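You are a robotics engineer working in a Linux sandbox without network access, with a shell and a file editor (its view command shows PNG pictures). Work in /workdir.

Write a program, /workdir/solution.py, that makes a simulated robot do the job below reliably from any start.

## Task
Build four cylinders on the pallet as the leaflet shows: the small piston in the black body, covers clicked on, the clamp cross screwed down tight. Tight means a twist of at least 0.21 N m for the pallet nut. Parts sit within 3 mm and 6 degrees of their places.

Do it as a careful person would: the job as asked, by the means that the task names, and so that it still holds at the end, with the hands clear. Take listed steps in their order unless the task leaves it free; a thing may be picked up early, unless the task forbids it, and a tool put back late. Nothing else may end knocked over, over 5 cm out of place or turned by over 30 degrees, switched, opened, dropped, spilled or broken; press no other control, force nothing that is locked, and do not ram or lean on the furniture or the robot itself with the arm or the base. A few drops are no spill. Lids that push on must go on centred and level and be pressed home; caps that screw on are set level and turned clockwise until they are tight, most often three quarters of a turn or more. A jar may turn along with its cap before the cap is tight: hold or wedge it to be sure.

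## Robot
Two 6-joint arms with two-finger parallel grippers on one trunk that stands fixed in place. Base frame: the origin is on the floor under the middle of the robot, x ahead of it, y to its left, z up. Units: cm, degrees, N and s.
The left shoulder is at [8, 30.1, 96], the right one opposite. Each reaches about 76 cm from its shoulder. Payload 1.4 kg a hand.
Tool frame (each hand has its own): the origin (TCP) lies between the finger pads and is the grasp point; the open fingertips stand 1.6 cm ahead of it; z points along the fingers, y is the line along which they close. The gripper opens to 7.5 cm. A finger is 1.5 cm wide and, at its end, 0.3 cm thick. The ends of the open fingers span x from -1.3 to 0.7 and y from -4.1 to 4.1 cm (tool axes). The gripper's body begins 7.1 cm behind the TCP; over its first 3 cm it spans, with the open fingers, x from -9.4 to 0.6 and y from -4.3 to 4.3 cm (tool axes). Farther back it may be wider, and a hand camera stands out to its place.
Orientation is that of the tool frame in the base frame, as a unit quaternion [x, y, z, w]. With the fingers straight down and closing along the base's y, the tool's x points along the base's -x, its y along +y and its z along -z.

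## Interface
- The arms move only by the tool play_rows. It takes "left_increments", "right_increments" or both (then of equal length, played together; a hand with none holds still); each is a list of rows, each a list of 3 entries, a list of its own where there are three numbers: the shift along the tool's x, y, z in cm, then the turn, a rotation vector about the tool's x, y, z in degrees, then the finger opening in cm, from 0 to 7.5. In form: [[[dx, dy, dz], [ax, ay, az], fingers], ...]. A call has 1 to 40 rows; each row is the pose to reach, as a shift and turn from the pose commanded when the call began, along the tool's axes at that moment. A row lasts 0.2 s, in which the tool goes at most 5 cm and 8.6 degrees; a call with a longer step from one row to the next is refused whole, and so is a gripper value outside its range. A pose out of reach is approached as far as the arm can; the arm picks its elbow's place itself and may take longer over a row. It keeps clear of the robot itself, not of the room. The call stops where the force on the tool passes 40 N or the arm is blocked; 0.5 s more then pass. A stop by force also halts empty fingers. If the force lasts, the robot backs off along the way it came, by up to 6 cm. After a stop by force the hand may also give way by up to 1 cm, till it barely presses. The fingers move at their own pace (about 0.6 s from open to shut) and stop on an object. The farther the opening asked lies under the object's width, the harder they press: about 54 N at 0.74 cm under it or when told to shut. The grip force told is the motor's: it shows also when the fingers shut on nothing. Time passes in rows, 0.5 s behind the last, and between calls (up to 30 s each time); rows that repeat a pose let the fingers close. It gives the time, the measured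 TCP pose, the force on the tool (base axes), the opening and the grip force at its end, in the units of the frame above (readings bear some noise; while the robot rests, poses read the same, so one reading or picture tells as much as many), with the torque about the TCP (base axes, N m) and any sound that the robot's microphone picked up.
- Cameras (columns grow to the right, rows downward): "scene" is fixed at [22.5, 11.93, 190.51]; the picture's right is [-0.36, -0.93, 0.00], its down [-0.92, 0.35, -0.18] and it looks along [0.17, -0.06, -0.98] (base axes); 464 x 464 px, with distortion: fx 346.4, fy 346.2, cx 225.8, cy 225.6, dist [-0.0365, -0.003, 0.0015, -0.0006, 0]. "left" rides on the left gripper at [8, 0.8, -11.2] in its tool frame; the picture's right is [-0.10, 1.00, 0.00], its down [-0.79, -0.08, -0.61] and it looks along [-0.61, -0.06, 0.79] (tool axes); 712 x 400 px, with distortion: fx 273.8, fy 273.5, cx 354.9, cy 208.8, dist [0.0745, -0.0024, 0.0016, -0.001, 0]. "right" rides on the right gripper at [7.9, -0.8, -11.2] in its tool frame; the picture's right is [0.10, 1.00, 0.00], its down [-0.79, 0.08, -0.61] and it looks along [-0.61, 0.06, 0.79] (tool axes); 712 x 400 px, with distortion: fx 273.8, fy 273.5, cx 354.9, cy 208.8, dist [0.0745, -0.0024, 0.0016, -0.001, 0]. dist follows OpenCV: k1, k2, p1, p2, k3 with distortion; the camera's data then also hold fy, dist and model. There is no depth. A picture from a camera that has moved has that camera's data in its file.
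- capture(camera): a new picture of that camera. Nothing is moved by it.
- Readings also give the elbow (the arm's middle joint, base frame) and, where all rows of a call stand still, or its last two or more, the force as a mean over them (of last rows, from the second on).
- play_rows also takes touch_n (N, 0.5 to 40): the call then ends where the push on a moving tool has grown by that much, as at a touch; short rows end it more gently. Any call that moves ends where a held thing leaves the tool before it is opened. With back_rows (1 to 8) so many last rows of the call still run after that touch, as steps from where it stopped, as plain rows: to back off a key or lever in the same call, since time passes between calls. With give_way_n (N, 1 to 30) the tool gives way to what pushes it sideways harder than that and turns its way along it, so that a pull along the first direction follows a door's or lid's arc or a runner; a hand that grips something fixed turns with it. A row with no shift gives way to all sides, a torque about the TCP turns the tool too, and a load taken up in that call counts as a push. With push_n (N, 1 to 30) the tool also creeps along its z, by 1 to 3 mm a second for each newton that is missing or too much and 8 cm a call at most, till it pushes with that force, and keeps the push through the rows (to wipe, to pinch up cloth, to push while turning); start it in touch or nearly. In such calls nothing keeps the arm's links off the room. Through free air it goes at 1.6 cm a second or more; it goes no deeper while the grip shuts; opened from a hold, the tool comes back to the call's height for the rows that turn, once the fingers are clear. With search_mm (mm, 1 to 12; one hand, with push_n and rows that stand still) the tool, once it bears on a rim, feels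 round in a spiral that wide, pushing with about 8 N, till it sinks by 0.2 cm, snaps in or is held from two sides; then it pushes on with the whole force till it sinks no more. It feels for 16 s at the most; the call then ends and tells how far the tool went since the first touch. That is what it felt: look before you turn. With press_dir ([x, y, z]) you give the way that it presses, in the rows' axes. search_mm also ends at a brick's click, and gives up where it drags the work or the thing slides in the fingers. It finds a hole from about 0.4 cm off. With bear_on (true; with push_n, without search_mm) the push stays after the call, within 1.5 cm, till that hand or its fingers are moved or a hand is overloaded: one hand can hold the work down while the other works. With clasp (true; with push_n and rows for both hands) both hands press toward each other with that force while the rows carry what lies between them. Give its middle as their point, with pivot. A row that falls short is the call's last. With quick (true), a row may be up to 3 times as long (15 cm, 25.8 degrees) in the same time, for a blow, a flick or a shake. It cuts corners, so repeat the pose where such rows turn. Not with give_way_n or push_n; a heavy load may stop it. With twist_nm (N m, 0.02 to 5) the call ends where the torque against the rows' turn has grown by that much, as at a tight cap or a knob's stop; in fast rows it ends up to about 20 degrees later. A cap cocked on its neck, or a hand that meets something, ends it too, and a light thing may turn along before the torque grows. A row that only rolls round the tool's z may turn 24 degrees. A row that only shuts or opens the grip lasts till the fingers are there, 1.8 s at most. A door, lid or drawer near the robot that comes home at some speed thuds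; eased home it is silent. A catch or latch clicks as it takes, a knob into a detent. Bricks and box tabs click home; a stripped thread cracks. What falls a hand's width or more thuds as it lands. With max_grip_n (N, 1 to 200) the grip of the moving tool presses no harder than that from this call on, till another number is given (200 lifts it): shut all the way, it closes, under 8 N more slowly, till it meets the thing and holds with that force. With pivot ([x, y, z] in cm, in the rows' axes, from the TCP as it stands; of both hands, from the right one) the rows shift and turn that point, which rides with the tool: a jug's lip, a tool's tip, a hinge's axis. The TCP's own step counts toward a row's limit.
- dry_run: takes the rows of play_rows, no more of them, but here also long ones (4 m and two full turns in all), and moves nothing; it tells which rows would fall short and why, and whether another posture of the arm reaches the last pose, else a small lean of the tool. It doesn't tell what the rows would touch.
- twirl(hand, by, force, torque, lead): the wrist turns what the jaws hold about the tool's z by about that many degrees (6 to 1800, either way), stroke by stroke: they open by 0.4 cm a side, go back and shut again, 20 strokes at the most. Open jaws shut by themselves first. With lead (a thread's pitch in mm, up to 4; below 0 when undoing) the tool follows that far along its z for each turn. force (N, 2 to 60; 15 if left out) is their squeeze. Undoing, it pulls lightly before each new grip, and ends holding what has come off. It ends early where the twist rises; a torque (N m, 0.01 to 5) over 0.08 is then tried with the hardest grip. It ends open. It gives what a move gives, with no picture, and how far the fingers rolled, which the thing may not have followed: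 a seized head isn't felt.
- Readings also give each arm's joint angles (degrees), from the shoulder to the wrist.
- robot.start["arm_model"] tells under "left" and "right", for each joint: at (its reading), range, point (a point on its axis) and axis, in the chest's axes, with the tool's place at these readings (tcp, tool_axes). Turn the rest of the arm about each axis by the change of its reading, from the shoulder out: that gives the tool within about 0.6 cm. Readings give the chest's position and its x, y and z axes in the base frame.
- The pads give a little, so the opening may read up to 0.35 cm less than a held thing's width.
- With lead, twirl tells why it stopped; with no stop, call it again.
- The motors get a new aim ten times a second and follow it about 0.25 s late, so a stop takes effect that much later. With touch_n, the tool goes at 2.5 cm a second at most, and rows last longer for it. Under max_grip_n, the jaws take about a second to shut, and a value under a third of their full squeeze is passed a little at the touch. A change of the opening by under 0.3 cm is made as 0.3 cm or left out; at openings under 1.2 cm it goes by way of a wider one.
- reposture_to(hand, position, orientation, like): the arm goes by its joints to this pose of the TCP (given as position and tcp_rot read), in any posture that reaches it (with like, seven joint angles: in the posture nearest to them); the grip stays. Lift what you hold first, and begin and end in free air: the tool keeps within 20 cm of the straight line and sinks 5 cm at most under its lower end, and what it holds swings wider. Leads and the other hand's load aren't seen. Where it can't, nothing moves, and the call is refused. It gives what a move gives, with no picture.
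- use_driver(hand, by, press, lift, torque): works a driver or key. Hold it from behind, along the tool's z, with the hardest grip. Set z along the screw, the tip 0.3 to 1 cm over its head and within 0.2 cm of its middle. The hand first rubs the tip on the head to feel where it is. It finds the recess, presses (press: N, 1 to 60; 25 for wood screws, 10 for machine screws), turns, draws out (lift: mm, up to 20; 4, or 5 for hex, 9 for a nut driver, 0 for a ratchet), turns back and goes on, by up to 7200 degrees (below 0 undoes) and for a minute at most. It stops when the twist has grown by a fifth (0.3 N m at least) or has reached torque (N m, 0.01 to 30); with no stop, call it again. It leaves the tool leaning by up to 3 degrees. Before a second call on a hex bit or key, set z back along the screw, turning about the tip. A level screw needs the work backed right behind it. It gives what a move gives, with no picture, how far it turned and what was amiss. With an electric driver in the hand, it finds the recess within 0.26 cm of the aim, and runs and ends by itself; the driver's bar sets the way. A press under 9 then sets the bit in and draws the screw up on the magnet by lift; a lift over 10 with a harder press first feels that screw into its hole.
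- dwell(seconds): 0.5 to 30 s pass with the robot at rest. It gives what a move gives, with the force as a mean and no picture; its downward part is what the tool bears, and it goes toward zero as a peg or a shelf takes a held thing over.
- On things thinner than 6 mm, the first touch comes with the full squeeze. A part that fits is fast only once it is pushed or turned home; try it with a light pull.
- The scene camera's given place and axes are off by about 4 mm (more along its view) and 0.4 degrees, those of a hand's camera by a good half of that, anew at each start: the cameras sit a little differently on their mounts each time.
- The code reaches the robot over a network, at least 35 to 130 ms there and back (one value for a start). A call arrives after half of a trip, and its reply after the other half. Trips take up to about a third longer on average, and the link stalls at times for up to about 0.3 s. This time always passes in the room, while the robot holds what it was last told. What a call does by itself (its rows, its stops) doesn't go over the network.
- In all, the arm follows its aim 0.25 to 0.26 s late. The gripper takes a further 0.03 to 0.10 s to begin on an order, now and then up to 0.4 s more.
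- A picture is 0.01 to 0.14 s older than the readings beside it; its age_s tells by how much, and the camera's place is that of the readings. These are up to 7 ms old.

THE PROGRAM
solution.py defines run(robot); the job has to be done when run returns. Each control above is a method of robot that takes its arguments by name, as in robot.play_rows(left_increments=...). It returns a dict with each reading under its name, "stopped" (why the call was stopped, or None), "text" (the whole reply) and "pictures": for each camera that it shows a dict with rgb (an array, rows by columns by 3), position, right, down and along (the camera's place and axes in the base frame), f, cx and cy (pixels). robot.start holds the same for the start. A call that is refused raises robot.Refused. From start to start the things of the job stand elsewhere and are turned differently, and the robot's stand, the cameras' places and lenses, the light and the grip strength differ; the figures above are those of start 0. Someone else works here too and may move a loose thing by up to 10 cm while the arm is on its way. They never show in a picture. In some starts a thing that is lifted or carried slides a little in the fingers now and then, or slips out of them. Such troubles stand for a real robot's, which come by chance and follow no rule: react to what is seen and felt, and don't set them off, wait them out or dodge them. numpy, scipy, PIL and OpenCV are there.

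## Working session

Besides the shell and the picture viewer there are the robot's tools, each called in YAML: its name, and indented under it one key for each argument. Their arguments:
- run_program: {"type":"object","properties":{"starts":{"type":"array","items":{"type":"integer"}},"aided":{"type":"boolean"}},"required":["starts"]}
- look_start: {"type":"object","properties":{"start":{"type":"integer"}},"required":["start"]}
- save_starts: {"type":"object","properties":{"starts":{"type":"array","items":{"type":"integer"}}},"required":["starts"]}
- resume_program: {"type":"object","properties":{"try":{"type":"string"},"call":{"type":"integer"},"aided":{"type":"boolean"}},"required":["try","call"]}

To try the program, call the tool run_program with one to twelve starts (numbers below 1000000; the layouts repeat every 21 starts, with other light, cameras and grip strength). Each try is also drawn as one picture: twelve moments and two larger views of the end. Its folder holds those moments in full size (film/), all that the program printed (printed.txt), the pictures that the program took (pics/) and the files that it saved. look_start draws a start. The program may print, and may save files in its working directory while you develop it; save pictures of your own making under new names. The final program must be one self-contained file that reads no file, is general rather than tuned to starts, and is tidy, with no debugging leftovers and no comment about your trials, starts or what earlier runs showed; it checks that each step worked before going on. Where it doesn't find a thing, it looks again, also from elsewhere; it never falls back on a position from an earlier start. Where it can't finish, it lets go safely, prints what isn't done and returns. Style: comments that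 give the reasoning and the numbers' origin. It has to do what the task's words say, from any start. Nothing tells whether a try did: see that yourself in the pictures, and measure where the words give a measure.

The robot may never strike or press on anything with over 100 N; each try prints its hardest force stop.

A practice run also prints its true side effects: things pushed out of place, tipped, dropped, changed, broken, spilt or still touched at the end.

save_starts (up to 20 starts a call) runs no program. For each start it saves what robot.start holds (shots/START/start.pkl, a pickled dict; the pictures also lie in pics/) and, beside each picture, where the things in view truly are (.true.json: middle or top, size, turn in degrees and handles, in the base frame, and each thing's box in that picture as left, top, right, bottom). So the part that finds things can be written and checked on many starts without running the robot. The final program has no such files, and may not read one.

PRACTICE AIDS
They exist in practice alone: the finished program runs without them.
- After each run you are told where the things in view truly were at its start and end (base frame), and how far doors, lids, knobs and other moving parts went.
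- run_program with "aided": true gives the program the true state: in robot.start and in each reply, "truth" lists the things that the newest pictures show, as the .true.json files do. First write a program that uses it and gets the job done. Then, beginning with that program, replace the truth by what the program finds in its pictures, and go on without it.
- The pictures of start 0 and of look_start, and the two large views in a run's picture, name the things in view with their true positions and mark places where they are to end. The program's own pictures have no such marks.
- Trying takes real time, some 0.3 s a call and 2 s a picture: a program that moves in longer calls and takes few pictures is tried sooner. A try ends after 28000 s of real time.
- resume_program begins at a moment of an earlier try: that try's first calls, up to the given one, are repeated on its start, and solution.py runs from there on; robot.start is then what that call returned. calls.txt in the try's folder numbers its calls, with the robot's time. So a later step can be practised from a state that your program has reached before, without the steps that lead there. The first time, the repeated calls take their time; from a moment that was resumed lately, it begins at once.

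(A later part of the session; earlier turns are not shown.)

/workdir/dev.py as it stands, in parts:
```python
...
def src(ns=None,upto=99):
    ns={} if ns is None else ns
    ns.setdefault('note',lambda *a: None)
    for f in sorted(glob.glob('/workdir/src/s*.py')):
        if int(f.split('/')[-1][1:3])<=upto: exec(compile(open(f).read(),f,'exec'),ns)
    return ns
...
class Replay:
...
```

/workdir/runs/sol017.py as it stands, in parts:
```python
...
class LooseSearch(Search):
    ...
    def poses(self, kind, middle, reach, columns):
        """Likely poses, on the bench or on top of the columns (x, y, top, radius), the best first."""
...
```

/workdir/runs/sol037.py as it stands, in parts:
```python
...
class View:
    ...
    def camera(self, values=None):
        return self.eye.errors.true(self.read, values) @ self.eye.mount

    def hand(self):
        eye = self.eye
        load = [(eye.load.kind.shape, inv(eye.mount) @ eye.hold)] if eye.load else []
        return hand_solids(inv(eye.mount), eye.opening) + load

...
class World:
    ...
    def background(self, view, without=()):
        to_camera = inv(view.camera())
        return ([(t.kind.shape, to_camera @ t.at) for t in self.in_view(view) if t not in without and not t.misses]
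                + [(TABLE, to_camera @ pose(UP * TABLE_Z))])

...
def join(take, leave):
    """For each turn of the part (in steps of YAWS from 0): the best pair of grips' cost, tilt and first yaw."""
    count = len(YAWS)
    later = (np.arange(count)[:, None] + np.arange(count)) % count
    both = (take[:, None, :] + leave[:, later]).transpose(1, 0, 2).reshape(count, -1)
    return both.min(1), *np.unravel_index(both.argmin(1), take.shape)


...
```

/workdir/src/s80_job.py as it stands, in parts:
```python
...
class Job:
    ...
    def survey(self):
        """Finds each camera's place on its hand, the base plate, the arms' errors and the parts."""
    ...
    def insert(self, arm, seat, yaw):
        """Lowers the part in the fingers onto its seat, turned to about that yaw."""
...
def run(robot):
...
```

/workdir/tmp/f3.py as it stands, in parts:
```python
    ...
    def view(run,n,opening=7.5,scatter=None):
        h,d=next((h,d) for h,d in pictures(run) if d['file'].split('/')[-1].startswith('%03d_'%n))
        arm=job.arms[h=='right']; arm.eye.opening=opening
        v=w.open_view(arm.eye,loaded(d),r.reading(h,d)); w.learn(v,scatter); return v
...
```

```bash
cd /workdir && cat tmp/f3.py; cat tmp/g7.py | head -60; cat tmp/fake.py; cat dev.py; sed -n 1,195p src/s30_parts.py | grep -n -i -A22 "def pallet\|^PALLET\|^NESTS" | head -90
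```

```text
import sys; sys.path.insert(0,'/workdir/tmp')
from fake import *
def world(ref,state,note=print):
    G=src({'note':note})
    start=Replay('/workdir/runs/'+ref).start
    r=Fake(G,start,[]); job=G['Job'](r); w=job.world
    S=pickle.load(open(f'/workdir/runs/{ref}/state/{state}.pkl','rb')); w.doubt,w.bare,w.safe=S['doubt'],S['bare'],S['safe']
    KN={k.name:k for k in G['KINDS']}
    for d in S['things']:
        t=G['Thing'](KN[d['kind']],d['at'],d['slot']); vars(t).update({**d,'kind':t.kind}); w.things.append(t)
    for a,d in zip(job.arms,S['arms']):
        a.aim,a.opening,a.eye.mount,a.eye.given_mount,a.eye.gain,a.errors.values,a.errors.posture=[d[k] for k in 'aim opening mount given gain values posture'.split()]
    def view(run,n,opening=7.5,scatter=None):
        h,d=next((h,d) for h,d in pictures(run) if d['file'].split('/')[-1].startswith('%03d_'%n))
        arm=job.arms[h=='right']; arm.eye.opening=opening
        v=w.open_view(arm.eye,loaded(d),r.reading(h,d)); w.learn(v,scatter); return v
    return G,job,w,view
import sys; sys.path.insert(0,'/workdir/tmp')
from f3 import *
G,job,w,view=world('035_start2145','484',lambda *a:None)
K=G['COVER']
body=min((t for t in w.things if t.kind in G['BODIES'].values()),key=lambda t:np.linalg.norm(t.at[:2,3]-(43.56,5.22)))
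seat=G['Seat'](K,body,(0,0),G['BODY_TOP']-G['PLUG'],G['BORE_FLOOR']+G['LARGE_PISTON'].height,G['BODY_TOP']-0.15)
for i in range(12):
    hop=job.choose(seat,0)
    print(hop.arm.name,'%.1f'%hop.cost,'tilt %.0f'%(180-G['lean_of'](hop.axes)),'yaw %.0f'%(G['yaw_of'](hop.axes)%360-180),hop.last,hop.goal[:2,3])
    w.in_vain.append((K,hop.thing.at[:2,3],G['yaw_of'](hop.axes)+180))
"""Replays the survey of a final-build run from its saved pictures."""
import sys,glob,json,pickle; sys.path.insert(0,'/workdir')
from dev import *
np.set_printoptions(suppress=True,precision=2,linewidth=200)
cv2.setNumThreads(1)
def pictures(run):
    P=[]
    for f in sorted(glob.glob(f'/workdir/runs/{run}/pics/*.png'))[3:]:
        d=json.load(open(f[:-4]+'.json')); d['file']=f; P.append((f.split('_')[-1][:-4],d))
    return P
def loaded(d): return {**d,'rgb':cv2.imread(d['file'])[:,:,::-1].copy()}
class Fake:
    class Refused(Exception): pass
    def __init__(s,G,start,P):
        s.G,s.start,s.P,s.rep=G,start,list(P),dict(start,stopped=None,text='')
        s.mount={h:G['inv'](G['pose'](start[h+'_position'],Rot.from_quat(start[h+'_tcp_rot']).as_matrix()))@G['Picture'](start['pictures'][h]).read for h in('left','right')}
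    def reading(s,h,d):
        return s.G['pose'](d['position'],Rot.from_matrix(camR(d)).as_matrix())@s.G['inv'](s.mount[h])
    def play_rows(s,**kw):
        h,d=s.P[0]; at=s.reading(h,d)
        s.rep.update({h+'_position':at[:3,3],h+'_tcp_rot':Rot.from_matrix(at[:3,:3]).as_quat()}); return s.rep
    def capture(s,camera):
        h,d=s.P.pop(0); assert h==camera; return {'pictures':{h:loaded(d)}}
def survey(run,ref,verbose=True):
    G=src({'note':(lambda *a: print(*[x for x in a if 1])) if verbose else (lambda *a:None)})
    r=Fake(G,Replay('/workdir/runs/'+ref).start,pictures(run)); job=G['Job'](r); job.survey(); return G,r,job
if __name__=='__main__':
    G,r,job=survey(sys.argv[1],sys.argv[2],False)
    for t in job.world.things: print(t.kind.name,t.at[:2,3],t.misses,np.round(t.shades,2))
    hop=job.choose(G['Seat'](G['PALLET'],job.world.all_of(G['BASE'])[0],(0,0),1.0,2.51),0)
    print(hop.cost,hop.goal[:3,3],G['yaw_of'](hop.goal))
import json,glob,pickle,cv2
import numpy as np
from scipy.spatial.transform import Rotation as Rot
def load(i): return pickle.load(open(f'/workdir/shots/{i}/start.pkl','rb'))
def truth(i): return json.load(open(f'/workdir/shots/{i}/pics/000_scene.true.json'))['things']
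def KD(p): return np.array([[p['f'],0,p['cx']],[0,p['fy'],p['cy']],[0,0,1.]]),np.array(p['dist'],float)
def camR(p): return np.array([p['right'],p['down'],p['along']],float).T
def proj(p,X):
    K,D=KD(p); Xc=(np.atleast_2d(X)-np.array(p['position']))@camR(p)
    return cv2.projectPoints(Xc.astype(float),np.zeros(3),np.zeros(3),K,D)[0][:,0]
def ray(p,uv):
    K,D=KD(p); n=cv2.undistortPoints(np.array(uv,float).reshape(-1,1,2),K,D)[:,0]
    return np.c_[n,np.ones(len(n))]@camR(p).T
def onz(p,uv,z):
    d=ray(p,uv); o=np.array(p['position']); return o+d*((z-o[2])/d[:,2])[:,None]
def topview(p,z=74,x0=15,x1=100,y0=-60,y1=75,s=6):
    xs=np.arange(x1,x0,-1/s); ys=np.arange(y1,y0,-1/s)
    X,Y=np.meshgrid(xs,ys,indexing='ij')
    uv=proj(p,np.c_[X.ravel(),Y.ravel(),np.full(X.size,z)]).reshape(*X.shape,2).astype(np.float32)
    return cv2.remap(p['rgb'],uv[...,0],uv[...,1],cv2.INTER_CUBIC)
def pics(run):
    L=pickle.load(open(glob.glob(f'/workdir/runs/{run:03d}_*')[0]+'/log.pkl','rb'))
    return {e[1]:e[3] for e in L if e[0]=='pic'},L
def montage(ims,cols=2,name='/workdir/tmp/a.png',labels=None,flip=True,scale=1):
    ims=[np.ascontiguousarray(i[::-1,::-1] if flip else i) for i in ims]
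    if scale!=1: ims=[cv2.resize(i,None,fx=scale,fy=scale,interpolation=cv2.INTER_CUBIC) for i in ims]
    H=max(i.shape[0] for i in ims); W=max(i.shape[1] for i in ims)
    ims=[np.pad(i,((0,H-i.shape[0]),(0,W-i.shape[1]),(0,0))) for i in ims]
    if labels:
        for i,l in zip(ims,labels): cv2.putText(i,str(l),(4,16),0,0.55,(255,255,0),1,cv2.LINE_AA)
    while len(ims)%cols: ims.append(np.zeros_like(ims[0]))
    cv2.imwrite(name,np.vstack([np.hstack(ims[i:i+cols]) for i in range(0,len(ims),cols)])[:,:,::-1])
def circ(c,r,n=48):
    a=np.linspace(0,2*np.pi,n,endpoint=False); return np.array(c)+np.c_[r*np.cos(a),r*np.sin(a),0*a]
def overlay(p,T):
    im=p['rgb'].copy()
    for t in T:
        c=t['centre']; 
        if ((np.array(c)-p['position'])@p['along'])<3: continue
        if t['name'] in('cylinder pallet','clamp cross'):
            a=np.radians(t['yaw']);R=np.array([[np.cos(a),-np.sin(a)],[np.sin(a),np.cos(a)]])
            X=np.c_[np.array([[1,1],[1,-1],[-1,-1],[-1,1]])*np.array(t['size'][:2])/2@R.T+c[:2],np.full(4,74.)]
            cv2.polylines(im,[(proj(p,X)*16).astype(np.int32)],True,(0,255,0),1,cv2.LINE_AA,4)
        else:
            for z in t['foot_top_z']:
                uv=proj(p,circ([c[0],c[1],z],t['size'][0]/2))
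                if abs(uv).max()<2000: cv2.polylines(im,[(uv*16).astype(np.int32)],True,(0,255,0),1,cv2.LINE_AA,4)
    return im
def src(ns=None,upto=99):
    ns={} if ns is None else ns
    ns.setdefault('note',lambda *a: None)
    for f in sorted(glob.glob('/workdir/src/s*.py')):
        if int(f.split('/')[-1][1:3])<=upto: exec(compile(open(f).read(),f,'exec'),ns)
    return ns
def drawfit(fit,im=None,s=1,pic=None):
    e=fit.edges; pic=pic or e.picture
    im=(255*(pic.raw/255.)**0.75).astype(np.uint8) if im is None else im
    if s!=1 and im.shape[0]==pic.raw.shape[0]: im=cv2.resize(im,None,fx=s,fy=s,interpolation=cv2.INTER_CUBIC)
    if e is None: return im
    st=np.array(fit.poses)[e.owner]; X=np.einsum('kij,kj->ki',st[:,:3,:3],e.own)+st[:,:3,3]
    for uv,f,c in zip(pic.project(X),fit.found,e.change):
        col=((0,255,0) if c else (0,255,255)) if f else ((255,0,255) if c else (255,255,255))
        cv2.circle(im,tuple(np.rint(((uv+0.5)*s-0.5)*8).astype(int)),int(max(4,2.5*s)),col,-1,cv2.LINE_AA,3)
    return im
def pics2(run,start):
    L=pickle.load(open(f'/workdir/runs/{run:03d}_start{start}/log.pkl','rb'))
    return {e[1]:e[3] for e in L if e[0]=='pic'},L
class Replay:
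    replay=True
    class Refused(Exception): pass
    class End(BaseException): pass
    def __init__(s,folder,upto=10**9):
        s.f=open(folder+'/rec.pkl','rb'); s.n=0; s.t=0; s.upto=upto; s.start=s.next()[2]
    def next(s):
        try: name,kw,rep=pickle.load(s.f)
        except EOFError: raise s.End()
        for p in rep.get('pictures',{}).values(): p['rgb']=cv2.imdecode(p['rgb'],1)
        return name,kw,rep
    def __getattr__(s,name):
        def call(**kw):
            s.n+=1
            if s.n>s.upto: raise s.End()
            n,k,rep=s.next()
            if n!=name: print('replay diverges at',s.n,name,n); raise s.End()
            if 'refused' in rep: raise s.Refused(rep['refused'])
            s.t=rep.get('t',s.t); return rep
        return call
def records(folder):
    r=Replay(folder); out=[('start',{},r.start)]
    try:
        while 1: out.append(r.next())
    except r.End: return out
def looks(folder,ns,cols=2,crop=None,scale=.5,name='/workdir/tmp/a.png'):
    ims=[cv2.imread('%s/look/%04d.jpg'%(folder,n))[:,:,::-1] for n in ns]
    if crop: ims=[i[crop[0]:crop[1],crop[2]:crop[3]] for i in ims]
    montage([cv2.resize(i,None,fx=scale,fy=scale,interpolation=cv2.INTER_AREA if scale<1 else cv2.INTER_CUBIC) for i in ims],cols,name,ns,flip=False)
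def scatter(panels,cols,xl,yl,size=220,name='/workdir/tmp/a.png'):
    ims=[]
    for title,X,Y,C in panels:
        im=np.full((size,size,3),255,np.uint8); f=lambda x,y:(int((x-xl[0])/(xl[1]-xl[0])*(size-1)),int((yl[1]-y)/(yl[1]-yl[0])*(size-1)))
        for y in np.arange(np.ceil(yl[0]*2)/2,yl[1],.5): cv2.line(im,f(xl[0],y),f(xl[1],y),(200,200,200) if y else (0,0,0))
        cv2.line(im,f(0,yl[0]),f(0,yl[1]),(0,0,0)); cv2.rectangle(im,(0,0),(size-1,size-1),(0,0,0))
        for x,y,c in zip(X,Y,C): cv2.circle(im,f(x,y),1,[(220,0,0),(0,150,0),(0,0,255)][c],-1)
        cv2.putText(im,title,(4,14),0,.45,(0,0,0)); ims.append(im)
    montage(ims,cols,name,flip=False)
17:NESTS = (((3.4, 3.4), BLACK), ((3.4, -3.4), RED), ((-3.4, -3.4), SILVER), ((-3.4, 3.4), RED))
18-# The lowest edge of a standing part shows this far above the surface that it stands on.
19-FOOT = 0.03
20-
21-
22-class Kind:
23-    """One sort of part.
24-
25-    columns: upright cylinders (x, y, radius, top) that contain it.
26-    grip: its width, and the usual and the greatest height of the lowest finger corner over its underside.
27-    press: the opening at which both fingertips stand on it, and the height of the face that they stand on.
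28-    period: the turn that leaves it looking the same; 0 for a round part.
29-    """
30-
31-    def __init__(self, name, count, shape, columns, grip=(0, 0, 0), press=None, period=0):
32-        self.name, self.count, self.shape, self.period = name, count, shape, period
33-        self.columns = np.array(columns, float)
34-        (self.width, *self.finger_heights), self.press = grip, press
35-        self.radius = (norm(self.columns[:, :2], axis=1) + self.columns[:, 2]).max()
36-        self.height = self.columns[:, 3].max()
37-        self.rims = np.concatenate([ring(r, z, 12) + at for _, profile, at in shape.lathes for r, z in profile if r]
38-                                   + [np.array(line) for line in shape.lines])
39-        self.probes, self.around, self.leans, self.rights, self.core = [], None, (), 0, []
--
192:PALLET_WEIGHT = 2.0
193-TABLE = Shape().block(WOOD, [(x, y, z) for x in (-200, 200) for y in (-200, 200) for z in (-3, 0)])
194-
195-
```

```bash
cd /workdir && ls runs | tail -30; grep -n -i "pallet" runs/037_start2137/log.txt | head -40 | cut -c1-220
```

```text
037_start2137
037_start2138
037_start2139
037_start2140
037_start2141
037_start2142
037_start2143
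037_start2144
sol012.py
sol014.py
sol016.py
sol017.py
sol019.py
sol020.py
sol021.py
sol022.py
sol023.py
sol024.py
sol025.py
sol026.py
sol027.py
sol028.py
sol029.py
sol030.py
sol031.py
sol033.py
sol034.py
sol035.py
sol036.py
sol037.py
37:[43 33] looked for all new [('pallet', array([52.21, 24.9 ])), ('cover', array([ 34.28, -32.59])), ('red body', array([40.36, 11.06])), ('large piston', array([ 50.09, -18.03])), ('spring', array([ 35.14, -38.53]))]
38:[43 33]     look shift [0.19 0.07 0.01] [ 0.01 -0.58  0.38] basepl:0.98/86 cover:0.95/41 spring:0.98/8 pallet:0.81/301 cover:0.67/21 redbod:0.99/26
40:[43 33]     look shift [ 0.21 -0.07  0.11] [-0.17 -0.14  0.09] basepl:0.89/26 cover:0.84/31 spring:0.98/8 pallet:0.70/228 redbod:0.98/56 silver:0.84/34
42:[43 33]     look shift [-0.   -0.01 -0.14] [-0.52  0.2  -0.05] cover:0.60/5 pallet:0.70/405 redbod:1.00/16 silver:1.00/17
44:[43 33]     look shift [ 0.01 -0.05  0.06] [-0.09  0.04 -0.01] basepl:0.97/56 cover:0.79/33 blackb:0.98/35 pallet:0.73/387
46:[43 33]     look shift [-0.68 -0.08 -0.19] [-1.01 -0.47 -1.96] basepl:0.95/210 cover:0.70/33 cover:0.93/42 blackb:0.98/39 smallp:0.97/42 spring:0.88/13 pallet:0.34/90 redbod:0.97/48 redbod:0.99/40
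48:[43 33]     look shift [ 0.1   0.27 -0.05] [ 0.12  0.1  -0.1 ] basepl:0.95/198 cover:0.69/32 cover:0.92/48 blackb:1.00/6 smallp:0.98/32 spring:0.97/10 pallet:0.75/135 redbod:0.98/39 largep:0.85/41 redbod:0.96/34 silve
59:[43 33] HOP pallet [52.01 24.91] left cost 0.4 tilt 25 yaw 25 Grip lean 0 to 0 [51.   -3.23 75.  ] True
62:[46 45]     look shift [-0.02  0.03  0.  ] [-0.12  0.06  0.01] cover:0.90/49 pallet:0.73/549
70:[53 51]     look shift [-0.05 -0.04 -0.06] [-0.05  0.11 -0.03] cover:0.89/52 pallet:0.71/710
77:[58 56] taken pallet width 1.53 off [ 0.02 -0.09  0.78]
81:[61 57]     look shift [-0.05 -0.05 -0.02] [ 0.01  0.02 -0.06] *pallet:0.73/719 cover:0.83/53
85:[64 62]     look shift [ 0.01  0.   -0.07] [0.07 0.11 0.03] *pallet:0.70/715 basepl:0.26/63 blackb:0.68/54 spring:0.36/11 cover:0.94/33 largep:0.99/20 spring:0.93/8 nut:0.68/34 largep:0.81/27 cover:0.83/35 largep:0.88
91:[68 70]     look shift [ 0.01  0.05 -0.05] [0.03 0.08 0.01] *pallet:0.69/719 basepl:0.25/65 blackb:0.82/63 spring:0.60/15 cover:0.97/33 largep:0.90/36 spring:0.97/5 nut:0.70/33 largep:0.81/26 cover:0.91/35 largep:0.60
103:[75 85]     look shift [-0.    0.01  0.08] [-0.02 -0.01  0.  ] *pallet:0.70/719 basepl:0.27/67 cover:0.71/11 blackb:0.81/70 spring:0.75/15 cover:0.91/34 largep:1.00/39 spring:1.00/4 nut:0.82/33 largep:0.75/27 cover:0
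111:[80 99]     look shift [-0.03 -0.03 -0.03] [ 0.01  0.03 -0.05] *pallet:0.68/717 basepl:0.29/62 blackb:0.73/61 spring:0.48/14 cover:0.91/33 largep:0.99/23 spring:1.00/5 nut:0.71/34 largep:0.81/26 cover:0.89/35 largep:
116:[84 108]     look shift [-0.04 -0.05 -0.01] [ 0.03 -0.   -0.05] *pallet:0.69/717 basepl:0.26/64 blackb:0.75/63 spring:0.58/14 cover:1.00/33 largep:0.91/30 spring:1.00/5 nut:0.62/34 largep:0.81/26 cover:0.91/35 largep
128:[91 123]     look shift [-0.04 -0.07  0.01] [-0.02  0.02 -0.05] *pallet:0.71/720 basepl:0.26/67 blackb:0.82/68 spring:0.71/15 cover:0.88/34 largep:0.95/38 spring:1.00/4 nut:0.70/33 largep:0.74/26 cover:0.91/35 largep
136:[96 137]     look shift [ 0.01  0.01 -0.02] [ 0.06 -0.    0.  ] *pallet:0.69/715 basepl:0.28/63 blackb:0.72/58 spring:0.65/12 cover:0.97/33 largep:0.99/23 spring:0.98/7 nut:0.70/33 largep:0.81/26 cover:0.89/35 largep
141:[100 145]     look shift [0.06 0.06 0.04] [-0.06 -0.01  0.08] *pallet:0.69/719 basepl:0.27/64 cover:0.86/14 blackb:0.77/63 spring:0.62/14 cover:0.88/33 largep:0.93/35 spring:1.00/5 nut:0.65/34 largep:0.81/26 cover:0.
148:[105 156]     look shift [ 0.    0.02 -0.03] [0.05 0.01 0.  ] *pallet:0.69/719 basepl:0.29/62 blackb:0.73/61 spring:0.59/14 cover:0.91/33 largep:0.99/28 spring:0.88/5 nut:0.71/34 largep:0.80/26 cover:0.89/35 largep:0
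153:[109 165]     look shift [-0.02 -0.03  0.  ] [ 0.02 -0.01 -0.03] *pallet:0.69/717 basepl:0.28/63 blackb:0.74/60 spring:0.47/13 cover:0.94/33 largep:1.00/27 spring:0.98/7 nut:0.65/34 largep:0.84/26 cover:0.94/35 large
164:[115 180]     look shift [ 0.01 -0.    0.01] [ 0.01  0.01 -0.02] *pallet:0.72/724 basepl:0.29/68 cover:0.73/15 blackb:0.78/70 spring:0.80/15 cover:0.94/33 largep:0.97/43 spring:1.00/4 nut:0.79/33 largep:0.74/26 cover
171:[119 194]     look shift [-0.04 -0.04 -0.06] [0.05 0.05 0.  ] *pallet:0.68/722 basepl:0.28/63 blackb:0.79/59 spring:0.52/14 cover:0.88/33 largep:0.99/26 spring:1.00/5 nut:0.68/34 largep:0.85/26 cover:0.86/35 largep:1
175:[122 202]     look shift [0.02 0.   0.06] [-0.01 -0.04 -0.02] *pallet:0.68/726 basepl:0.27/67 blackb:0.74/59 spring:0.54/12 cover:0.94/33 largep:0.97/28 spring:0.98/7 nut:0.67/33 largep:0.85/26 cover:0.86/35 largep:0
186:[128 216]     look shift [-0.05 -0.05  0.01] [-0.08  0.02 -0.04] *pallet:0.69/733 basepl:0.26/70 blackb:0.80/68 spring:0.61/15 cover:0.91/34 largep:0.85/37 spring:1.00/5 nut:0.73/33 largep:0.68/27 cover:0.88/34 large
193:[132 229]     look shift [ 0.07  0.09 -0.01] [-0.    0.03  0.09] *pallet:0.68/731 basepl:0.29/64 blackb:0.72/59 spring:0.54/12 cover:0.91/33 largep:0.97/23 spring:1.00/7 nut:0.67/33 largep:0.85/26 cover:0.94/35 large
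197:[135 237]     look shift [-0.06 -0.06 -0.02] [ 0.03  0.01 -0.08] *pallet:0.70/735 basepl:0.25/65 cover:0.71/14 blackb:0.80/66 spring:0.66/14 cover:0.97/33 largep:0.86/36 spring:1.00/4 nut:0.76/33 largep:0.81/26 cover
203:[139 246]     look shift [-0.02 -0.02  0.04] [-0.04 -0.01 -0.04] *pallet:0.67/732 basepl:0.24/64 blackb:0.75/58 spring:0.49/12 cover:0.94/33 largep:0.96/24 spring:0.91/7 nut:0.71/34 largep:0.85/26 cover:0.91/35 large
207:[142 253]     look shift [-0.04 -0.04  0.01] [ 0.01 -0.01 -0.05] *pallet:0.67/738 basepl:0.26/68 blackb:0.71/57 spring:0.52/11 cover:0.91/33 largep:0.94/27 spring:0.98/8 nut:0.58/33 largep:0.81/26 cover:0.91/35 large
213:[146 262]     look shift [ 0.   -0.01 -0.  ] [-0.01  0.    0.01] *pallet:0.68/738 basepl:0.24/65 blackb:0.66/54 spring:0.37/9 cover:0.82/33 largep:0.98/18 spring:0.93/8 nut:0.67/33 largep:0.78/27 cover:0.89/35 largep
218:[149 270]     look shift [-0.01 -0.02  0.02] [ 0.   -0.02 -0.04] *pallet:0.69/740 basepl:0.24/68 cover:0.92/16 blackb:0.81/66 spring:0.70/14 cover:0.88/33 largep:0.98/37 spring:1.00/4 nut:0.70/33 largep:0.77/26 cover
229:[155 284]     look shift [-0.    0.02 -0.02] [0.03 0.01 0.02] *pallet:0.70/741 basepl:0.42/76 cover:0.89/19 blackb:0.79/73 spring:0.80/15 cover:0.91/33 largep:0.94/46 spring:1.00/4 nut:0.73/33 largep:0.74/26 cover:0.
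236:[159 297]     look shift [ 0.01 -0.01 -0.03] [ 0.07 -0.04 -0.01] *pallet:0.68/726 basepl:0.27/64 blackb:0.71/58 spring:0.36/12 cover:0.91/33 largep:0.99/26 spring:0.87/7 nut:0.67/33 largep:0.84/26 cover:0.91/35 large
241:[162 304]     look shift [ 0.05  0.11 -0.03] [0.03 0.02 0.11] *pallet:0.69/730 basepl:0.27/64 cover:0.65/15 blackb:0.79/66 spring:0.65/14 cover:0.88/33 largep:0.92/37 spring:1.00/4 nut:0.65/34 largep:0.81/26 cover:0.
247:[166 312]     look shift [0.03 0.01 0.02] [-0.02 -0.01  0.03] *pallet:0.67/729 basepl:0.31/62 blackb:0.76/59 spring:0.61/14 cover:0.88/33 largep:0.97/21 spring:1.00/5 nut:0.65/34 largep:0.81/26 cover:0.94/35 largep:1
251:[169 320]     look shift [-0.02 -0.03  0.03] [-0.05  0.01 -0.02] *pallet:0.68/729 basepl:0.31/64 blackb:0.80/63 spring:0.67/14 cover:0.94/33 largep:0.92/34 spring:1.00/4 nut:0.62/34 largep:0.77/26 cover:0.92/35 large
257:[173 328]     look shift [-0.07 -0.05 -0.04] [ 0.04  0.02 -0.09] *pallet:0.67/727 basepl:0.33/63 blackb:0.78/62 spring:0.57/14 cover:0.88/33 largep:0.99/25 spring:0.85/5 nut:0.74/34 largep:0.81/26 cover:0.86/35 large
261:[176 335]     look shift [-0.   -0.03  0.04] [-0.04 -0.   -0.01] *pallet:0.67/727 basepl:0.27/64 blackb:0.76/59 spring:0.61/13 cover:0.97/33 largep:0.99/25 spring:1.00/6 nut:0.65/34 largep:0.81/26 cover:0.91/35 large
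272:[182 349]     look shift [ 0.01 -0.    0.03] [-0.04 -0.01 -0.01] *pallet:0.70/727 basepl:0.25/69 blackb:0.83/70 spring:0.70/15 cover:1.00/34 largep:0.90/38 spring:1.00/5 nut:0.70/33 largep:0.71/27 cover:0.89/35 large
```

```bash
cd /workdir && sed -n 1,18p src/s30_parts.py; sed -n 40,195p src/s30_parts.py; cat src/s55_find.py | sed -n 1,110p
```

```text
# ---------------------------------------------------------------- the parts
# Sizes are measured from hand-camera pictures.  Each part's frame has its origin in the middle of its underside.

TABLE_Z = 74.0
BASE_TOP = 1.0
DECK = 0.8
BODY_TOP = 3.18
BORE_FLOOR = 0.4
HEAD_TOP = 0.72
PLUG = 0.52
COVER_TOP = 1.39
HUB_TOP = 2.2
SHOULDER = 4.95
POST_TOP = 8.1
PINS = ((6.6, 0.0), (-6.6, 0.0))
# The pallet's x points to its large hole.  The leaflet wants each body in the ring of its own colour.
NESTS = (((3.4, 3.4), BLACK), ((3.4, -3.4), RED), ((-3.4, -3.4), SILVER), ((-3.4, 3.4), RED))
# The lowest edge of a standing part shows this far above the surface that it stands on.
        # Its looks in the fingers, and in its seat.
        self.close_up = self.sunk = shape

    def shows(self, around, *probes):
        """What tells it in a picture: points of bare wood round it, and groups of points with their colour."""
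        self.around, self.probes = np.array(around, float), [(colour, np.array(at, float)) for colour, at in probes]
        return self

    def falls(self, leans, rights, *core):
        """The leans at which it may come to rest after a fall, and groups of points inside it with their colour.  Let
        go at a lean of up to rights, it stands up by itself; that is some way short of where it would topple."""
        self.leans, self.rights = leans, rights
        # Each group is kept with the share of it that should show the colour.  The whole part should show as new.
        self.core = [(colour, np.array(at, float), 0.6) for colour, at in core]
        self.core.append(("new", np.concatenate([at for _, at in core]), 0.3))
        return self

    def lowest(self, at):
        return carry(at, self.rims)[:, 2].min()

    def fallen(self, at):
        """Whether a part at this pose does anything but stand on the bench."""
        return np.radians(lean_of(at)) * self.radius > 0.3 or at[2, 3] > TABLE_Z + 0.45


def plate_columns(half_x, half_y, top):
    """A rectangle, filled with columns that stand out of it by 0.3 cm at most."""
    return [(x, y, 1.3, top) for x in np.linspace(1 - half_x, half_x - 1, int(half_x) + 2)
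            for y in np.linspace(1 - half_y, half_y - 1, int(half_y) + 2)]


def frame_points(half_x, half_y, z):
    return [(x * half_x, y * half_y, z) for x in (-1, -0.5, 0, 0.5, 1) for y in (-1, -0.4, 0.4, 1)
            if 1 in (abs(x), abs(y))]


def near_side(radius):
    """Bench points round the foot of a round part, on the side of the camera (its +x)."""
    return ring(radius, 0, 9, -100, 100)


def make_pins():
    shape = Shape()
    for at, r in zip(PINS, (0.595, 0.395)):
        shape.lathe(STEEL, [(r, BASE_TOP), (r, 2.22), (r - 0.16, 2.51), (0, 2.51)], at)
    return shape


def make_plate(shape):
    return shape.slab(PLATE, rounded(10.0, 7.2, 0.2), FOOT, BASE_TOP)


def make_base():
    shape = make_plate(make_pins())
    for x in (-9.2, 9.2):
        for y in (-6.4, 6.4):
            shape.lathe(STEEL, [(0.38, 1.21), (0, 1.21)], (x, y))
    columns = plate_columns(10.0, 7.2, 1.2) + [(x, y, 0.6, 2.5) for x, y in PINS]
    return Kind("base plate", 1, shape, columns, period=360).shows(
        frame_points(12.2, 9.2, 0), ("dark grey", frame_points(8.2, 5.6, 1) + frame_points(4, 3, 1)))


def make_pallet():
    shape = Shape().slab(WHITE, rounded(7.91, 6.2, 0.5), FOOT, DECK)
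    for at, stuff in NESTS:
        shape.lathe(stuff, [(2.45, DECK), (2.45, 1.56), (2.18, 1.56), (2.06, 1.44), (2.06, DECK)], at)
    for at, r in zip(PINS, (0.645, 0.445)):
        shape.lathe(HOLE, [(r, DECK + 0.005), (0, DECK + 0.005)], at)
    shape.lathe(SILVER, [(0.8, DECK), (0.8, SHOULDER), (0.4, SHOULDER), (0.4, 7.8), (0.295, POST_TOP), (0, POST_TOP)])
    columns = (plate_columns(7.9, 6.2, DECK) + [(x, y, 2.45, 1.56) for (x, y), _ in NESTS]
               + [(0, 0, 0.8, SHOULDER), (0, 0, 0.4, POST_TOP)])
    white = [(x, y, DECK) for (x, y), _ in NESTS] + [(0, 4.5, DECK), (0, -4.5, DECK)]
    red = np.concatenate([ring(2.25, 1.2, 8) + (*at, 0) for at, stuff in NESTS if stuff == RED])
    kind = Kind("pallet", 1, shape, columns, (1.6, 2.2, 3.8), (2.8, DECK), 360)
    kind.shows(frame_points(9.2, 7.5, 0), ("white", white), ("not wood", frame_points(7.0, 5.3, DECK)))
    return kind.falls((0, 9), 0, ("white", white + frame_points(7.0, 5.3, DECK)), ("near red", red))


def make_body(name, count, stuff, top, wall, anywhere):
    bore = 0.995 if stuff == BLACK else 1.295
    shape = Shape().lathe(stuff, [(0, FOOT), (1.98, FOOT), (1.98, BODY_TOP), (1.61, BODY_TOP), (1.61, 2.72),
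                                  (bore + 0.19, 2.72), (bore, 2.53), (bore, BORE_FLOOR), (0, BORE_FLOOR)])
    beside = np.r_[ring(2.7, BODY_TOP, 2, 90), ring(2.7, 2.0, 2, 90)]
    kind = Kind(name, count, shape, [(0, 0, 2.0, 3.2)], (4.0, 1.1, 2.2), (3.3, BODY_TOP))
    kind.shows(near_side(2.7), (top, np.r_[ring(1.7, BODY_TOP, 10), ring(0.8, BODY_TOP, 3)]),
               (wall, ring(1.7, 0.8, 7, -70, 70)), ("not " + (top if stuff == SILVER else wall), beside))
    return kind.falls((0, 25, 55, 90, 180), 36, (anywhere, rings(1.75, 0.25, 1.6, 2.95)))


def make_piston(name, count, head, radius, rod, colours, *probes):
    shape = Shape().lathe(head, [(0, FOOT), (radius, FOOT), (radius, HEAD_TOP), (0, HEAD_TOP)])
    shape.lathe(rod, [(0.495, HEAD_TOP), (0.495, 4.46), (0.365, 4.6), (0, 4.6)])
    columns = [(0, 0, radius, HEAD_TOP), (0, 0, 0.5, 4.6)]
    kind = Kind(name, count, shape, columns, (1.0, 3.15, 3.85)).shows(near_side(radius + 0.6), *probes)
    # The bore is too dark to show the head and the lower half of the rod.
    kind.sunk = copy.copy(shape)
    kind.sunk.dark = 2.2
    core = zip(colours, (rings(radius - 0.1, 0.1, 0.6), rings(0.35, 1.5, 2.5, 3.5, 4.4)))
    return kind.falls((0, 25, 60, 80, 98, 115), 15, *core)


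def make_cross():
    shape = Shape().lathe(ORANGE, [(0.46, FOOT), (1.29, FOOT), (1.29, HUB_TOP), (0.46, HUB_TOP), (0.46, FOOT)])
    columns, spots, gaps = [(0, 0, 1.3, HUB_TOP)], [], []
    for (x, y), _ in NESTS:
        shape.lathe(ORANGE, [(0.735, FOOT), (1.29, FOOT), (1.29, 0.6), (0.735, 0.6), (0.735, FOOT)], (x, y))
        out, across = unit(np.array([x, y])), unit(np.array([-y, x]))
        arm = [out * a + across * b for a, b in ((1, -0.585), (3.9, -0.585), (3.9, 0.585), (1, 0.585))]
        shape.slab(ORANGE, np.array(arm), FOOT, 0.6)
        columns += [(x, y, 1.3, 0.6)] + [(*(out * a), 0.7, 0.6) for a in (1.6, 2.4, 3.2)]
        spots += [(*(out * a + across * b), 0.4) for a, b in ((2.0, 0), (3.4, 0), (4.8, 1.0), (4.8, -1.0), (5.8, 0))]
        gaps += [(*(out * 6.9), 0), (*(out + across) * 2.9, 0)]
    kind = Kind("clamp cross", 1, shape, columns, (2.6, 0.8, 1.3), (1.7, HUB_TOP), 90)
    return kind.shows(gaps, ("orange", spots)).falls((0, 12), 0, ("orange", spots))


BASE, PALLET, CROSS = make_base(), make_pallet(), make_cross()
# Under a lamp the black body's top shines as brightly as the silver one's.  Only their walls tell them apart.
BODIES = {RED: make_body("red body", 2, RED, "red", "red", "red"),
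          BLACK: make_body("black body", 1, BLACK, "colourless", "coal", "black"),
          SILVER: make_body("silver body", 1, SILVER, "grey", "mirror", "metal")}
LARGE_PISTON = make_piston("large piston", 3, BLACK, 1.245, STEEL, ("black or seal", "metal"),
                           ("black", ring(0.9, 0.6, 9, -130, 130)), ("not black", ring(1.6, 2.6, 2, 90)))
SMALL_PISTON = make_piston("small piston", 1, BRASS, 0.94, BRASS, ("brass or seal", "brass or seal"),
                           ("brass", np.r_[ring(0.6, 0.5, 4, -100, 100), np.outer((1.5, 2.2, 2.9, 3.6, 4.2), UP)]),
                           ("not brass", np.r_[ring(1.1, 2.8, 2, 90), ring(1.1, 3.6, 2, 90)]))
PISTONS = (LARGE_PISTON, SMALL_PISTON)
# In the fingers the red seal stands out from the black head, and its edges mustn't be taken for the head's.
LARGE_PISTON.close_up = copy.deepcopy(LARGE_PISTON.shape).lathe(RED, [(1.255, 0.21), (1.255, 0.51)])

SPRING = Kind("spring", 4, Shape().lathe(COIL, [(0, FOOT), (0.8, FOOT), (0.8, 1.48), (0, 1.48)]),
              [(0, 0, 0.8, 1.6)], (1.6, 0.35, 0.6))
SPRING.shows(np.r_[near_side(1.35), ring(1.35, 1.2, 2, 90), [(-1.4, 0, 1.6)]],
             ("steel", np.r_[ring(0.6, 0.35, 4, -90, 90), ring(0.6, 0.8, 4, 45), ring(0.6, 1.3, 6)]))
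SPRING.falls((0, 90), 30, ("steel", rings(0.6, 0.25, 0.75, 1.25)))

COVER = Kind("cover", 4, Shape().lathe(BLUE, [(0.535, FOOT), (1.53, FOOT), (1.53, PLUG), (1.975, PLUG),
                                              (1.975, COVER_TOP), (0.535, COVER_TOP), (0.535, FOOT)]),
             [(0, 0, 2.0, 1.4)], (4.0, 0.62, 0.62), (2.5, COVER_TOP))
COVER.shows(near_side(2.6), ("blue", np.r_[ring(1.65, 1.3, 10), ring(1.0, 1.4, 4)]))
COVER.falls((0, 22, 90, 158, 180), 72, ("blue", np.r_[rings(1.75, 0.7, 1.2), rings(1.3, 0.2)]))

NUT = Kind("nut", 1, Shape().lathe(YELLOW, [(0.43, FOOT), (0.98, FOOT), (0.98, 0.35), (0.745, 0.35), (0.745, 1.45),
                                            (1.57, 1.45), (1.57, 2.6), (0.43, 2.6), (0.43, FOOT)]),
           [(0, 0, 1.6, 2.6)], (3.2, 1.0, 1.6))
NUT.shows(near_side(2.1), ("yellow", np.r_[ring(1.25, 2.5, 10), ring(1.3, 1.7, 3, -60, 60)]))
NUT.falls((0, 25, 68, 90, 180), 22, ("yellow", np.r_[rings(1.35, 1.65, 2.4), rings(0.7, 0.2)]))

# Large and plain things come first, so that their pieces aren't taken for small ones.
KINDS = [BASE, PALLET, CROSS, COVER, *BODIES.values(), NUT, LARGE_PISTON, SMALL_PISTON, SPRING]
PIN_PAIR, BARE_PLATE = make_pins(), make_plate(Shape())
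# Only the pallet is heavy enough to bend the arm (N).
PALLET_WEIGHT = 2.0
TABLE = Shape().block(WOOD, [(x, y, z) for x in (-200, 200) for y in (-200, 200) for z in (-3, 0)])


# ---------------------------------------------------------------- finding parts in a picture


# The black body's wall shows a quarter of the wood's brightness, and the silver one's three quarters.  The pallet's
# low rings blur with its white, and show 0.45 and 0.9.
BLACK_WALL, BLACK_RING = 0.45, 0.66


def widened(pixels, size):
    return cv2.dilate(pixels.astype(np.uint8), np.ones((size, size))) > 0


def colour_maps(picture):
    """For each colour name, the pixels that may be of it.  Ratios between the channels hardly change in a shadow."""
    r, g, b = np.moveaxis(cv2.GaussianBlur(picture.rgb, (0, 0), 0.5) + 4, -1, 0)
    warm, yellow, bright = np.log(r / g), np.log(g / b), (r + g + b) / (COLOUR[WOOD].sum() + 12)
    wood = (abs(warm - 0.205) < 0.1) & (abs(yellow - 0.36) < 0.13) & (bright > 0.45) & (bright < 1.45)
    plain = (abs(warm - 0.03) < 0.17) & (abs(yellow) < 0.24)
    colourless = (abs(warm - 0.08) < 0.26) & (abs(yellow - 0.05) < 0.3)
    red = (warm > 0.6) & (yellow < 0.2)
    black = (bright < 0.56) & (yellow < 0.33) & (warm > -0.25)
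    brass = (yellow > 0.52) & (warm > 0.18) & (warm < 0.7)
    maps = {"wood": wood, "white": plain & (bright > 0.85), "grey": plain & (bright > 0.3),
            "dark grey": (abs(warm + 0.04) < 0.2) & (abs(yellow + 0.06) < 0.25) & (bright > 0.25) & (bright < 1.15),
            "red": red, "orange": (warm > 0.55) & (yellow > 0.1), "blue": (warm < -0.22) & (yellow < -0.25),
            "yellow": (yellow > 0.7) & (warm < 0.5), "black": black, "brass": brass,
            "colourless": colourless, "coal": colourless & (bright < BLACK_WALL + 0.05),
            "mirror": (bright > BLACK_WALL) & (abs(warm - 0.12) < 0.2) & (abs(yellow - 0.2) < 0.3)}
    maps.update({"not " + name: ~pixels for name, pixels in maps.items()})
    maps["steel"] = ~wood & ~brass & (abs(warm - 0.12) < 0.32)
    maps["metal"] = maps["steel"] | maps["mirror"]
    # A piston's head has a red seal round it, and lying brass has a pale highlight.
    maps["black or seal"] = black | (yellow < 0.25) & (warm > 0.3)
    maps["brass or seal"] = ((yellow > 0.5) | (yellow > 0.25) & (warm > 0.36)) & (warm < 0.65)
    maps["near red"] = widened(red, 9)
    return maps


class Search:
    """Tries each kind of part at all places of the bench top that one picture shows."""

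    def __init__(self, picture, eye, solids):
        self.picture, self.eye, self.to_camera = picture, eye, inv(eye)
        self.maps = colour_maps(picture)
        # How far away the known things and the fingers are, at every third pixel.
        u, v = np.meshgrid(np.arange(1, picture.width + 1, 3), np.arange(1, picture.height + 1, 3))
        self.rays = picture.rays(np.c_[u.ravel(), v.ravel()])
        self.known, self.margin = np.full(u.shape, 1e4, np.float32), 1.5
        self.explain(solids)

    def explain(self, solids):
        depth = cast(solids, self.rays)[0].reshape(self.known.shape).astype(np.float32)
        self.known = np.minimum(self.known, cv2.erode(depth, np.ones((3, 3))))

    def test(self, places, points, colour):
        """For points of a part at each place (x, y, yaw): how many can be seen, and how many have the colour."""
        c, s = np.cos(places[:, 2:]), np.sin(places[:, 2:])
        x, y, z = points.T
        spots = np.stack([places[:, :1] + c * x - s * y, places[:, 1:2] + s * x + c * y, TABLE_Z + z + 0 * c], -1)
        spots = carry(self.to_camera, spots)
        pixels = self.picture.project(spots)
        seen = self.picture.inside(pixels, 1) & (spots[..., 2] > 3)
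        u, v = np.moveaxis(np.rint(pixels * seen[..., None]).astype(int), -1, 0)
        seen &= self.known[v // 3, u // 3] > spots[..., 2] + self.margin
        return seen.sum(1), (seen & self.maps[colour][v, u]).sum(1)

    def grid(self, kind, middle, reach):
        """Places within reach of middle at which the kind is worth trying, each with the yaw toward the camera."""
        gap = np.clip(0.25 * kind.radius, 0.22, 0.5 if kind is CROSS else 0.9)
        x, y = [a.ravel() for a in np.meshgrid(*[np.arange(m - reach, m + reach, gap) for m in middle])]
        # Beyond 50 cm a spring is under 9 pixels wide, and within 18 degrees of level all things hide each other.
        away = np.hypot(x - self.eye[0, 3], y - self.eye[1, 3])
        near = away < min(50 if kind.radius < 2.1 else 60, 3.1 * (self.eye[2, 3] - TABLE_Z))
        near &= np.hypot(x - middle[0], y - middle[1]) < reach
        return np.c_[x, y, np.arctan2(self.eye[1, 3] - y, self.eye[0, 3] - x)][near]

    def places(self, kind):
        """Likely poses of the kind standing on the bench, the best first, with their scores."""
        places = self.grid(kind, (52, 5), 62)
        colour, points = kind.probes[0]
        if kind.period:
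            hub = np.r_[ring(0.9, 1.0, 4)] if kind is CROSS else ring(4.0, 0.9, 8)
            seen, right = self.test(places, hub, colour)
            places = places[(right >= 0.45 * seen) & (right >= 3)]
            yaws = np.radians(np.arange(0, min(kind.period, 180), 7.5))
            places = np.c_[np.repeat(places[:, :2], len(yaws), 0), np.tile(yaws, len(places))]
        else:
            places = places[self.test(places, points[[0, len(points) // 2]], colour)[1] > 0]
        score = np.ones(len(places))
        for colour, points in kind.probes + [("wood", kind.around)]:
            seen, right = self.test(places, points, colour)
            share = right / np.maximum(seen, 1)
            keep = (share >= (0.75 if colour == "wood" and not kind.period else 0.65)) & (seen >= 0.5 * len(points))
            places, score = places[keep], (score * share * (seen / len(points)) ** 0.2)[keep]
        found = []
        while len(places) and len(found) < kind.count + 2:
            best = places[score.argmax()]
            close = norm(places[:, :2] - best[:2], axis=1) < 1.5 * kind.radius
            # All places that do about as well surround the true one.
            top = close & (score > 0.93 * score.max())
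            found.append((upright(*places[top, :2].mean(0), TABLE_Z, np.degrees(best[2])), score.max()))
            places, score = places[~close], score[~close]
        return found

    def wood_at(self, spots, height=0.0):
        """Which of these places (x, y) show bare wood, or wood behind them if they lie higher."""
        return self.test(np.c_[spots, np.zeros(len(spots))], UP[None] * height, "wood")[1] > 0


def coils(picture, at, solids):
```

```bash
cd /workdir && nproc && cat > tmp/q1.py <<'E'
import sys; sys.path.insert(0,'/workdir')
from dev import *
np.set_printoptions(suppress=True,precision=2,linewidth=200); cv2.setNumThreads(1)
def one(run):
    G=src({'note':lambda *a:None}); out=[]
    W=G['World']; old=W.judge_shades
    def js(self,view,thing):
        if thing.kind is G['PALLET']:
            at=G['inv'](view.camera())@view.poses.get(thing,thing.at)
            doubt=np.diag(np.repeat([0.01,0.01,0.1,1.0],3)**2)
            room=self.background(view,[thing])
            fits=[G['Fit'](view.picture,[(G['PALLET'].shape,at@G['upright'](0,0,0,y))],doubt,room,view.hand(),(3,2)) for y in (0,90)]
            out.append('%.2f|%.2f/%d:%.2f/%d'%(view.shares[thing],fits[0].shares[0],fits[0].counts[0],fits[1].shares[0],fits[1].counts[0]))
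        old(self,view,thing)
    W.judge_shades=js
    r=Replay(run); job=G['Job'](r)
    try: job.survey()
    except r.End: out.append('END')
    return run[-13:]+' '+' '.join(out)
if __name__=='__main__':
    import multiprocessing as mp
    with mp.Pool(4) as p:
        for l in p.imap(one,sorted(glob.glob('/workdir/runs/03[67]_start*'))): print(l,flush=True)
E
OMP_NUM_THREADS=1 timeout 560 python tmp/q1.py
```

```text
2
036_start2157 0.89|0.89/173:0.61/164 0.94|0.94/307:0.60/329 0.92|0.93/412:0.65/451
036_start2158 0.91|0.91/306:0.73/313 0.93|0.93/265:0.69/259 0.91|0.92/389:0.67/402 0.89|0.89/386:0.69/397 0.96|0.96/86:0.45/91 0.88|0.87/113:0.78/115
036_start2159 0.96|0.96/203:0.64/180 0.97|0.97/401:0.71/401 0.92|0.92/303:0.63/314
036_start2160 0.96|0.96/186:0.76/194 0.96|0.96/399:0.70/407 0.92|0.92/452:0.69/447 0.85|0.97/48:0.38/61 1.00|0.99/42:0.76/37
036_start2161 0.94|0.93/349:0.62/414 0.94|0.95/398:0.69/389
036_start2162 0.92|0.92/441:0.73/431
036_start2163 0.95|0.95/441:0.66/435
036_start2164 0.97|0.97/269:0.75/277 0.99|0.99/148:0.74/159 0.90|0.89/375:0.71/377 0.94|0.94/479:0.66/487 0.92|0.93/97:0.60/112 0.90|0.90/118:0.85/114
036_start2165 0.83|0.84/145:0.69/137 0.89|0.90/398:0.75/396
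036_start2166 0.96|0.95/153:0.50/193 0.92|0.92/399:0.58/398 0.94|0.94/309:0.67/279
036_start2167 0.79|0.89/14:0.45/10 0.96|0.97/198:0.73/213 0.96|0.96/464:0.67/481
036_start2168 0.97|0.97/285:0.75/284 1.00|1.00/8:0.25/7 0.97|0.98/212:0.74/201 0.95|0.95/441:0.68/457 0.66|0.64/51:0.62/45
037_start2133 0.96|0.96/471:0.74/473
037_start2134 0.89|0.92/105:0.65/76 0.98|0.98/313:0.66/291 0.96|0.95/468:0.71/452
037_start2135 0.95|0.94/325:0.72/324 0.87|0.87/429:0.67/426 0.85|0.86/253:0.59/289 0.98|0.98/141:0.68/133 0.68|0.97/57:0.64/33
037_start2136 0.97|0.97/165:0.65/176 0.98|0.97/299:0.63/323 0.95|0.95/414:0.67/453
037_start2137 0.81|0.80/302:0.97/299 0.70|0.68/226:0.89/240 0.70|0.72/403:0.90/391 0.73|0.73/387:0.82/371 0.75|0.73/135:0.97/108
037_start2138 0.98|0.98/197:0.68/172 0.96|0.96/405:0.73/405 0.91|0.90/310:0.67/319
037_start2139 0.95|0.95/310:0.72/310 0.99|0.99/117:0.72/123 0.97|0.97/389:0.70/396 0.94|0.95/442:0.74/443 0.78|0.98/40:0.28/54 0.99|0.99/52:0.78/56
037_start2140 0.96|0.96/404:0.73/397
037_start2141 0.95|0.95/435:0.73/427
037_start2142 0.95|0.95/444:0.65/434
037_start2143 0.96|0.95/268:0.75/272 0.99|0.99/122:0.73/135 0.90|0.90/371:0.73/377 0.92|0.92/469:0.69/466 0.92|0.91/93:0.67/109 0.85|0.85/122:0.87/120
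037_start2144 0.86|0.84/138:0.67/131 0.90|0.89/384:0.74/389
```

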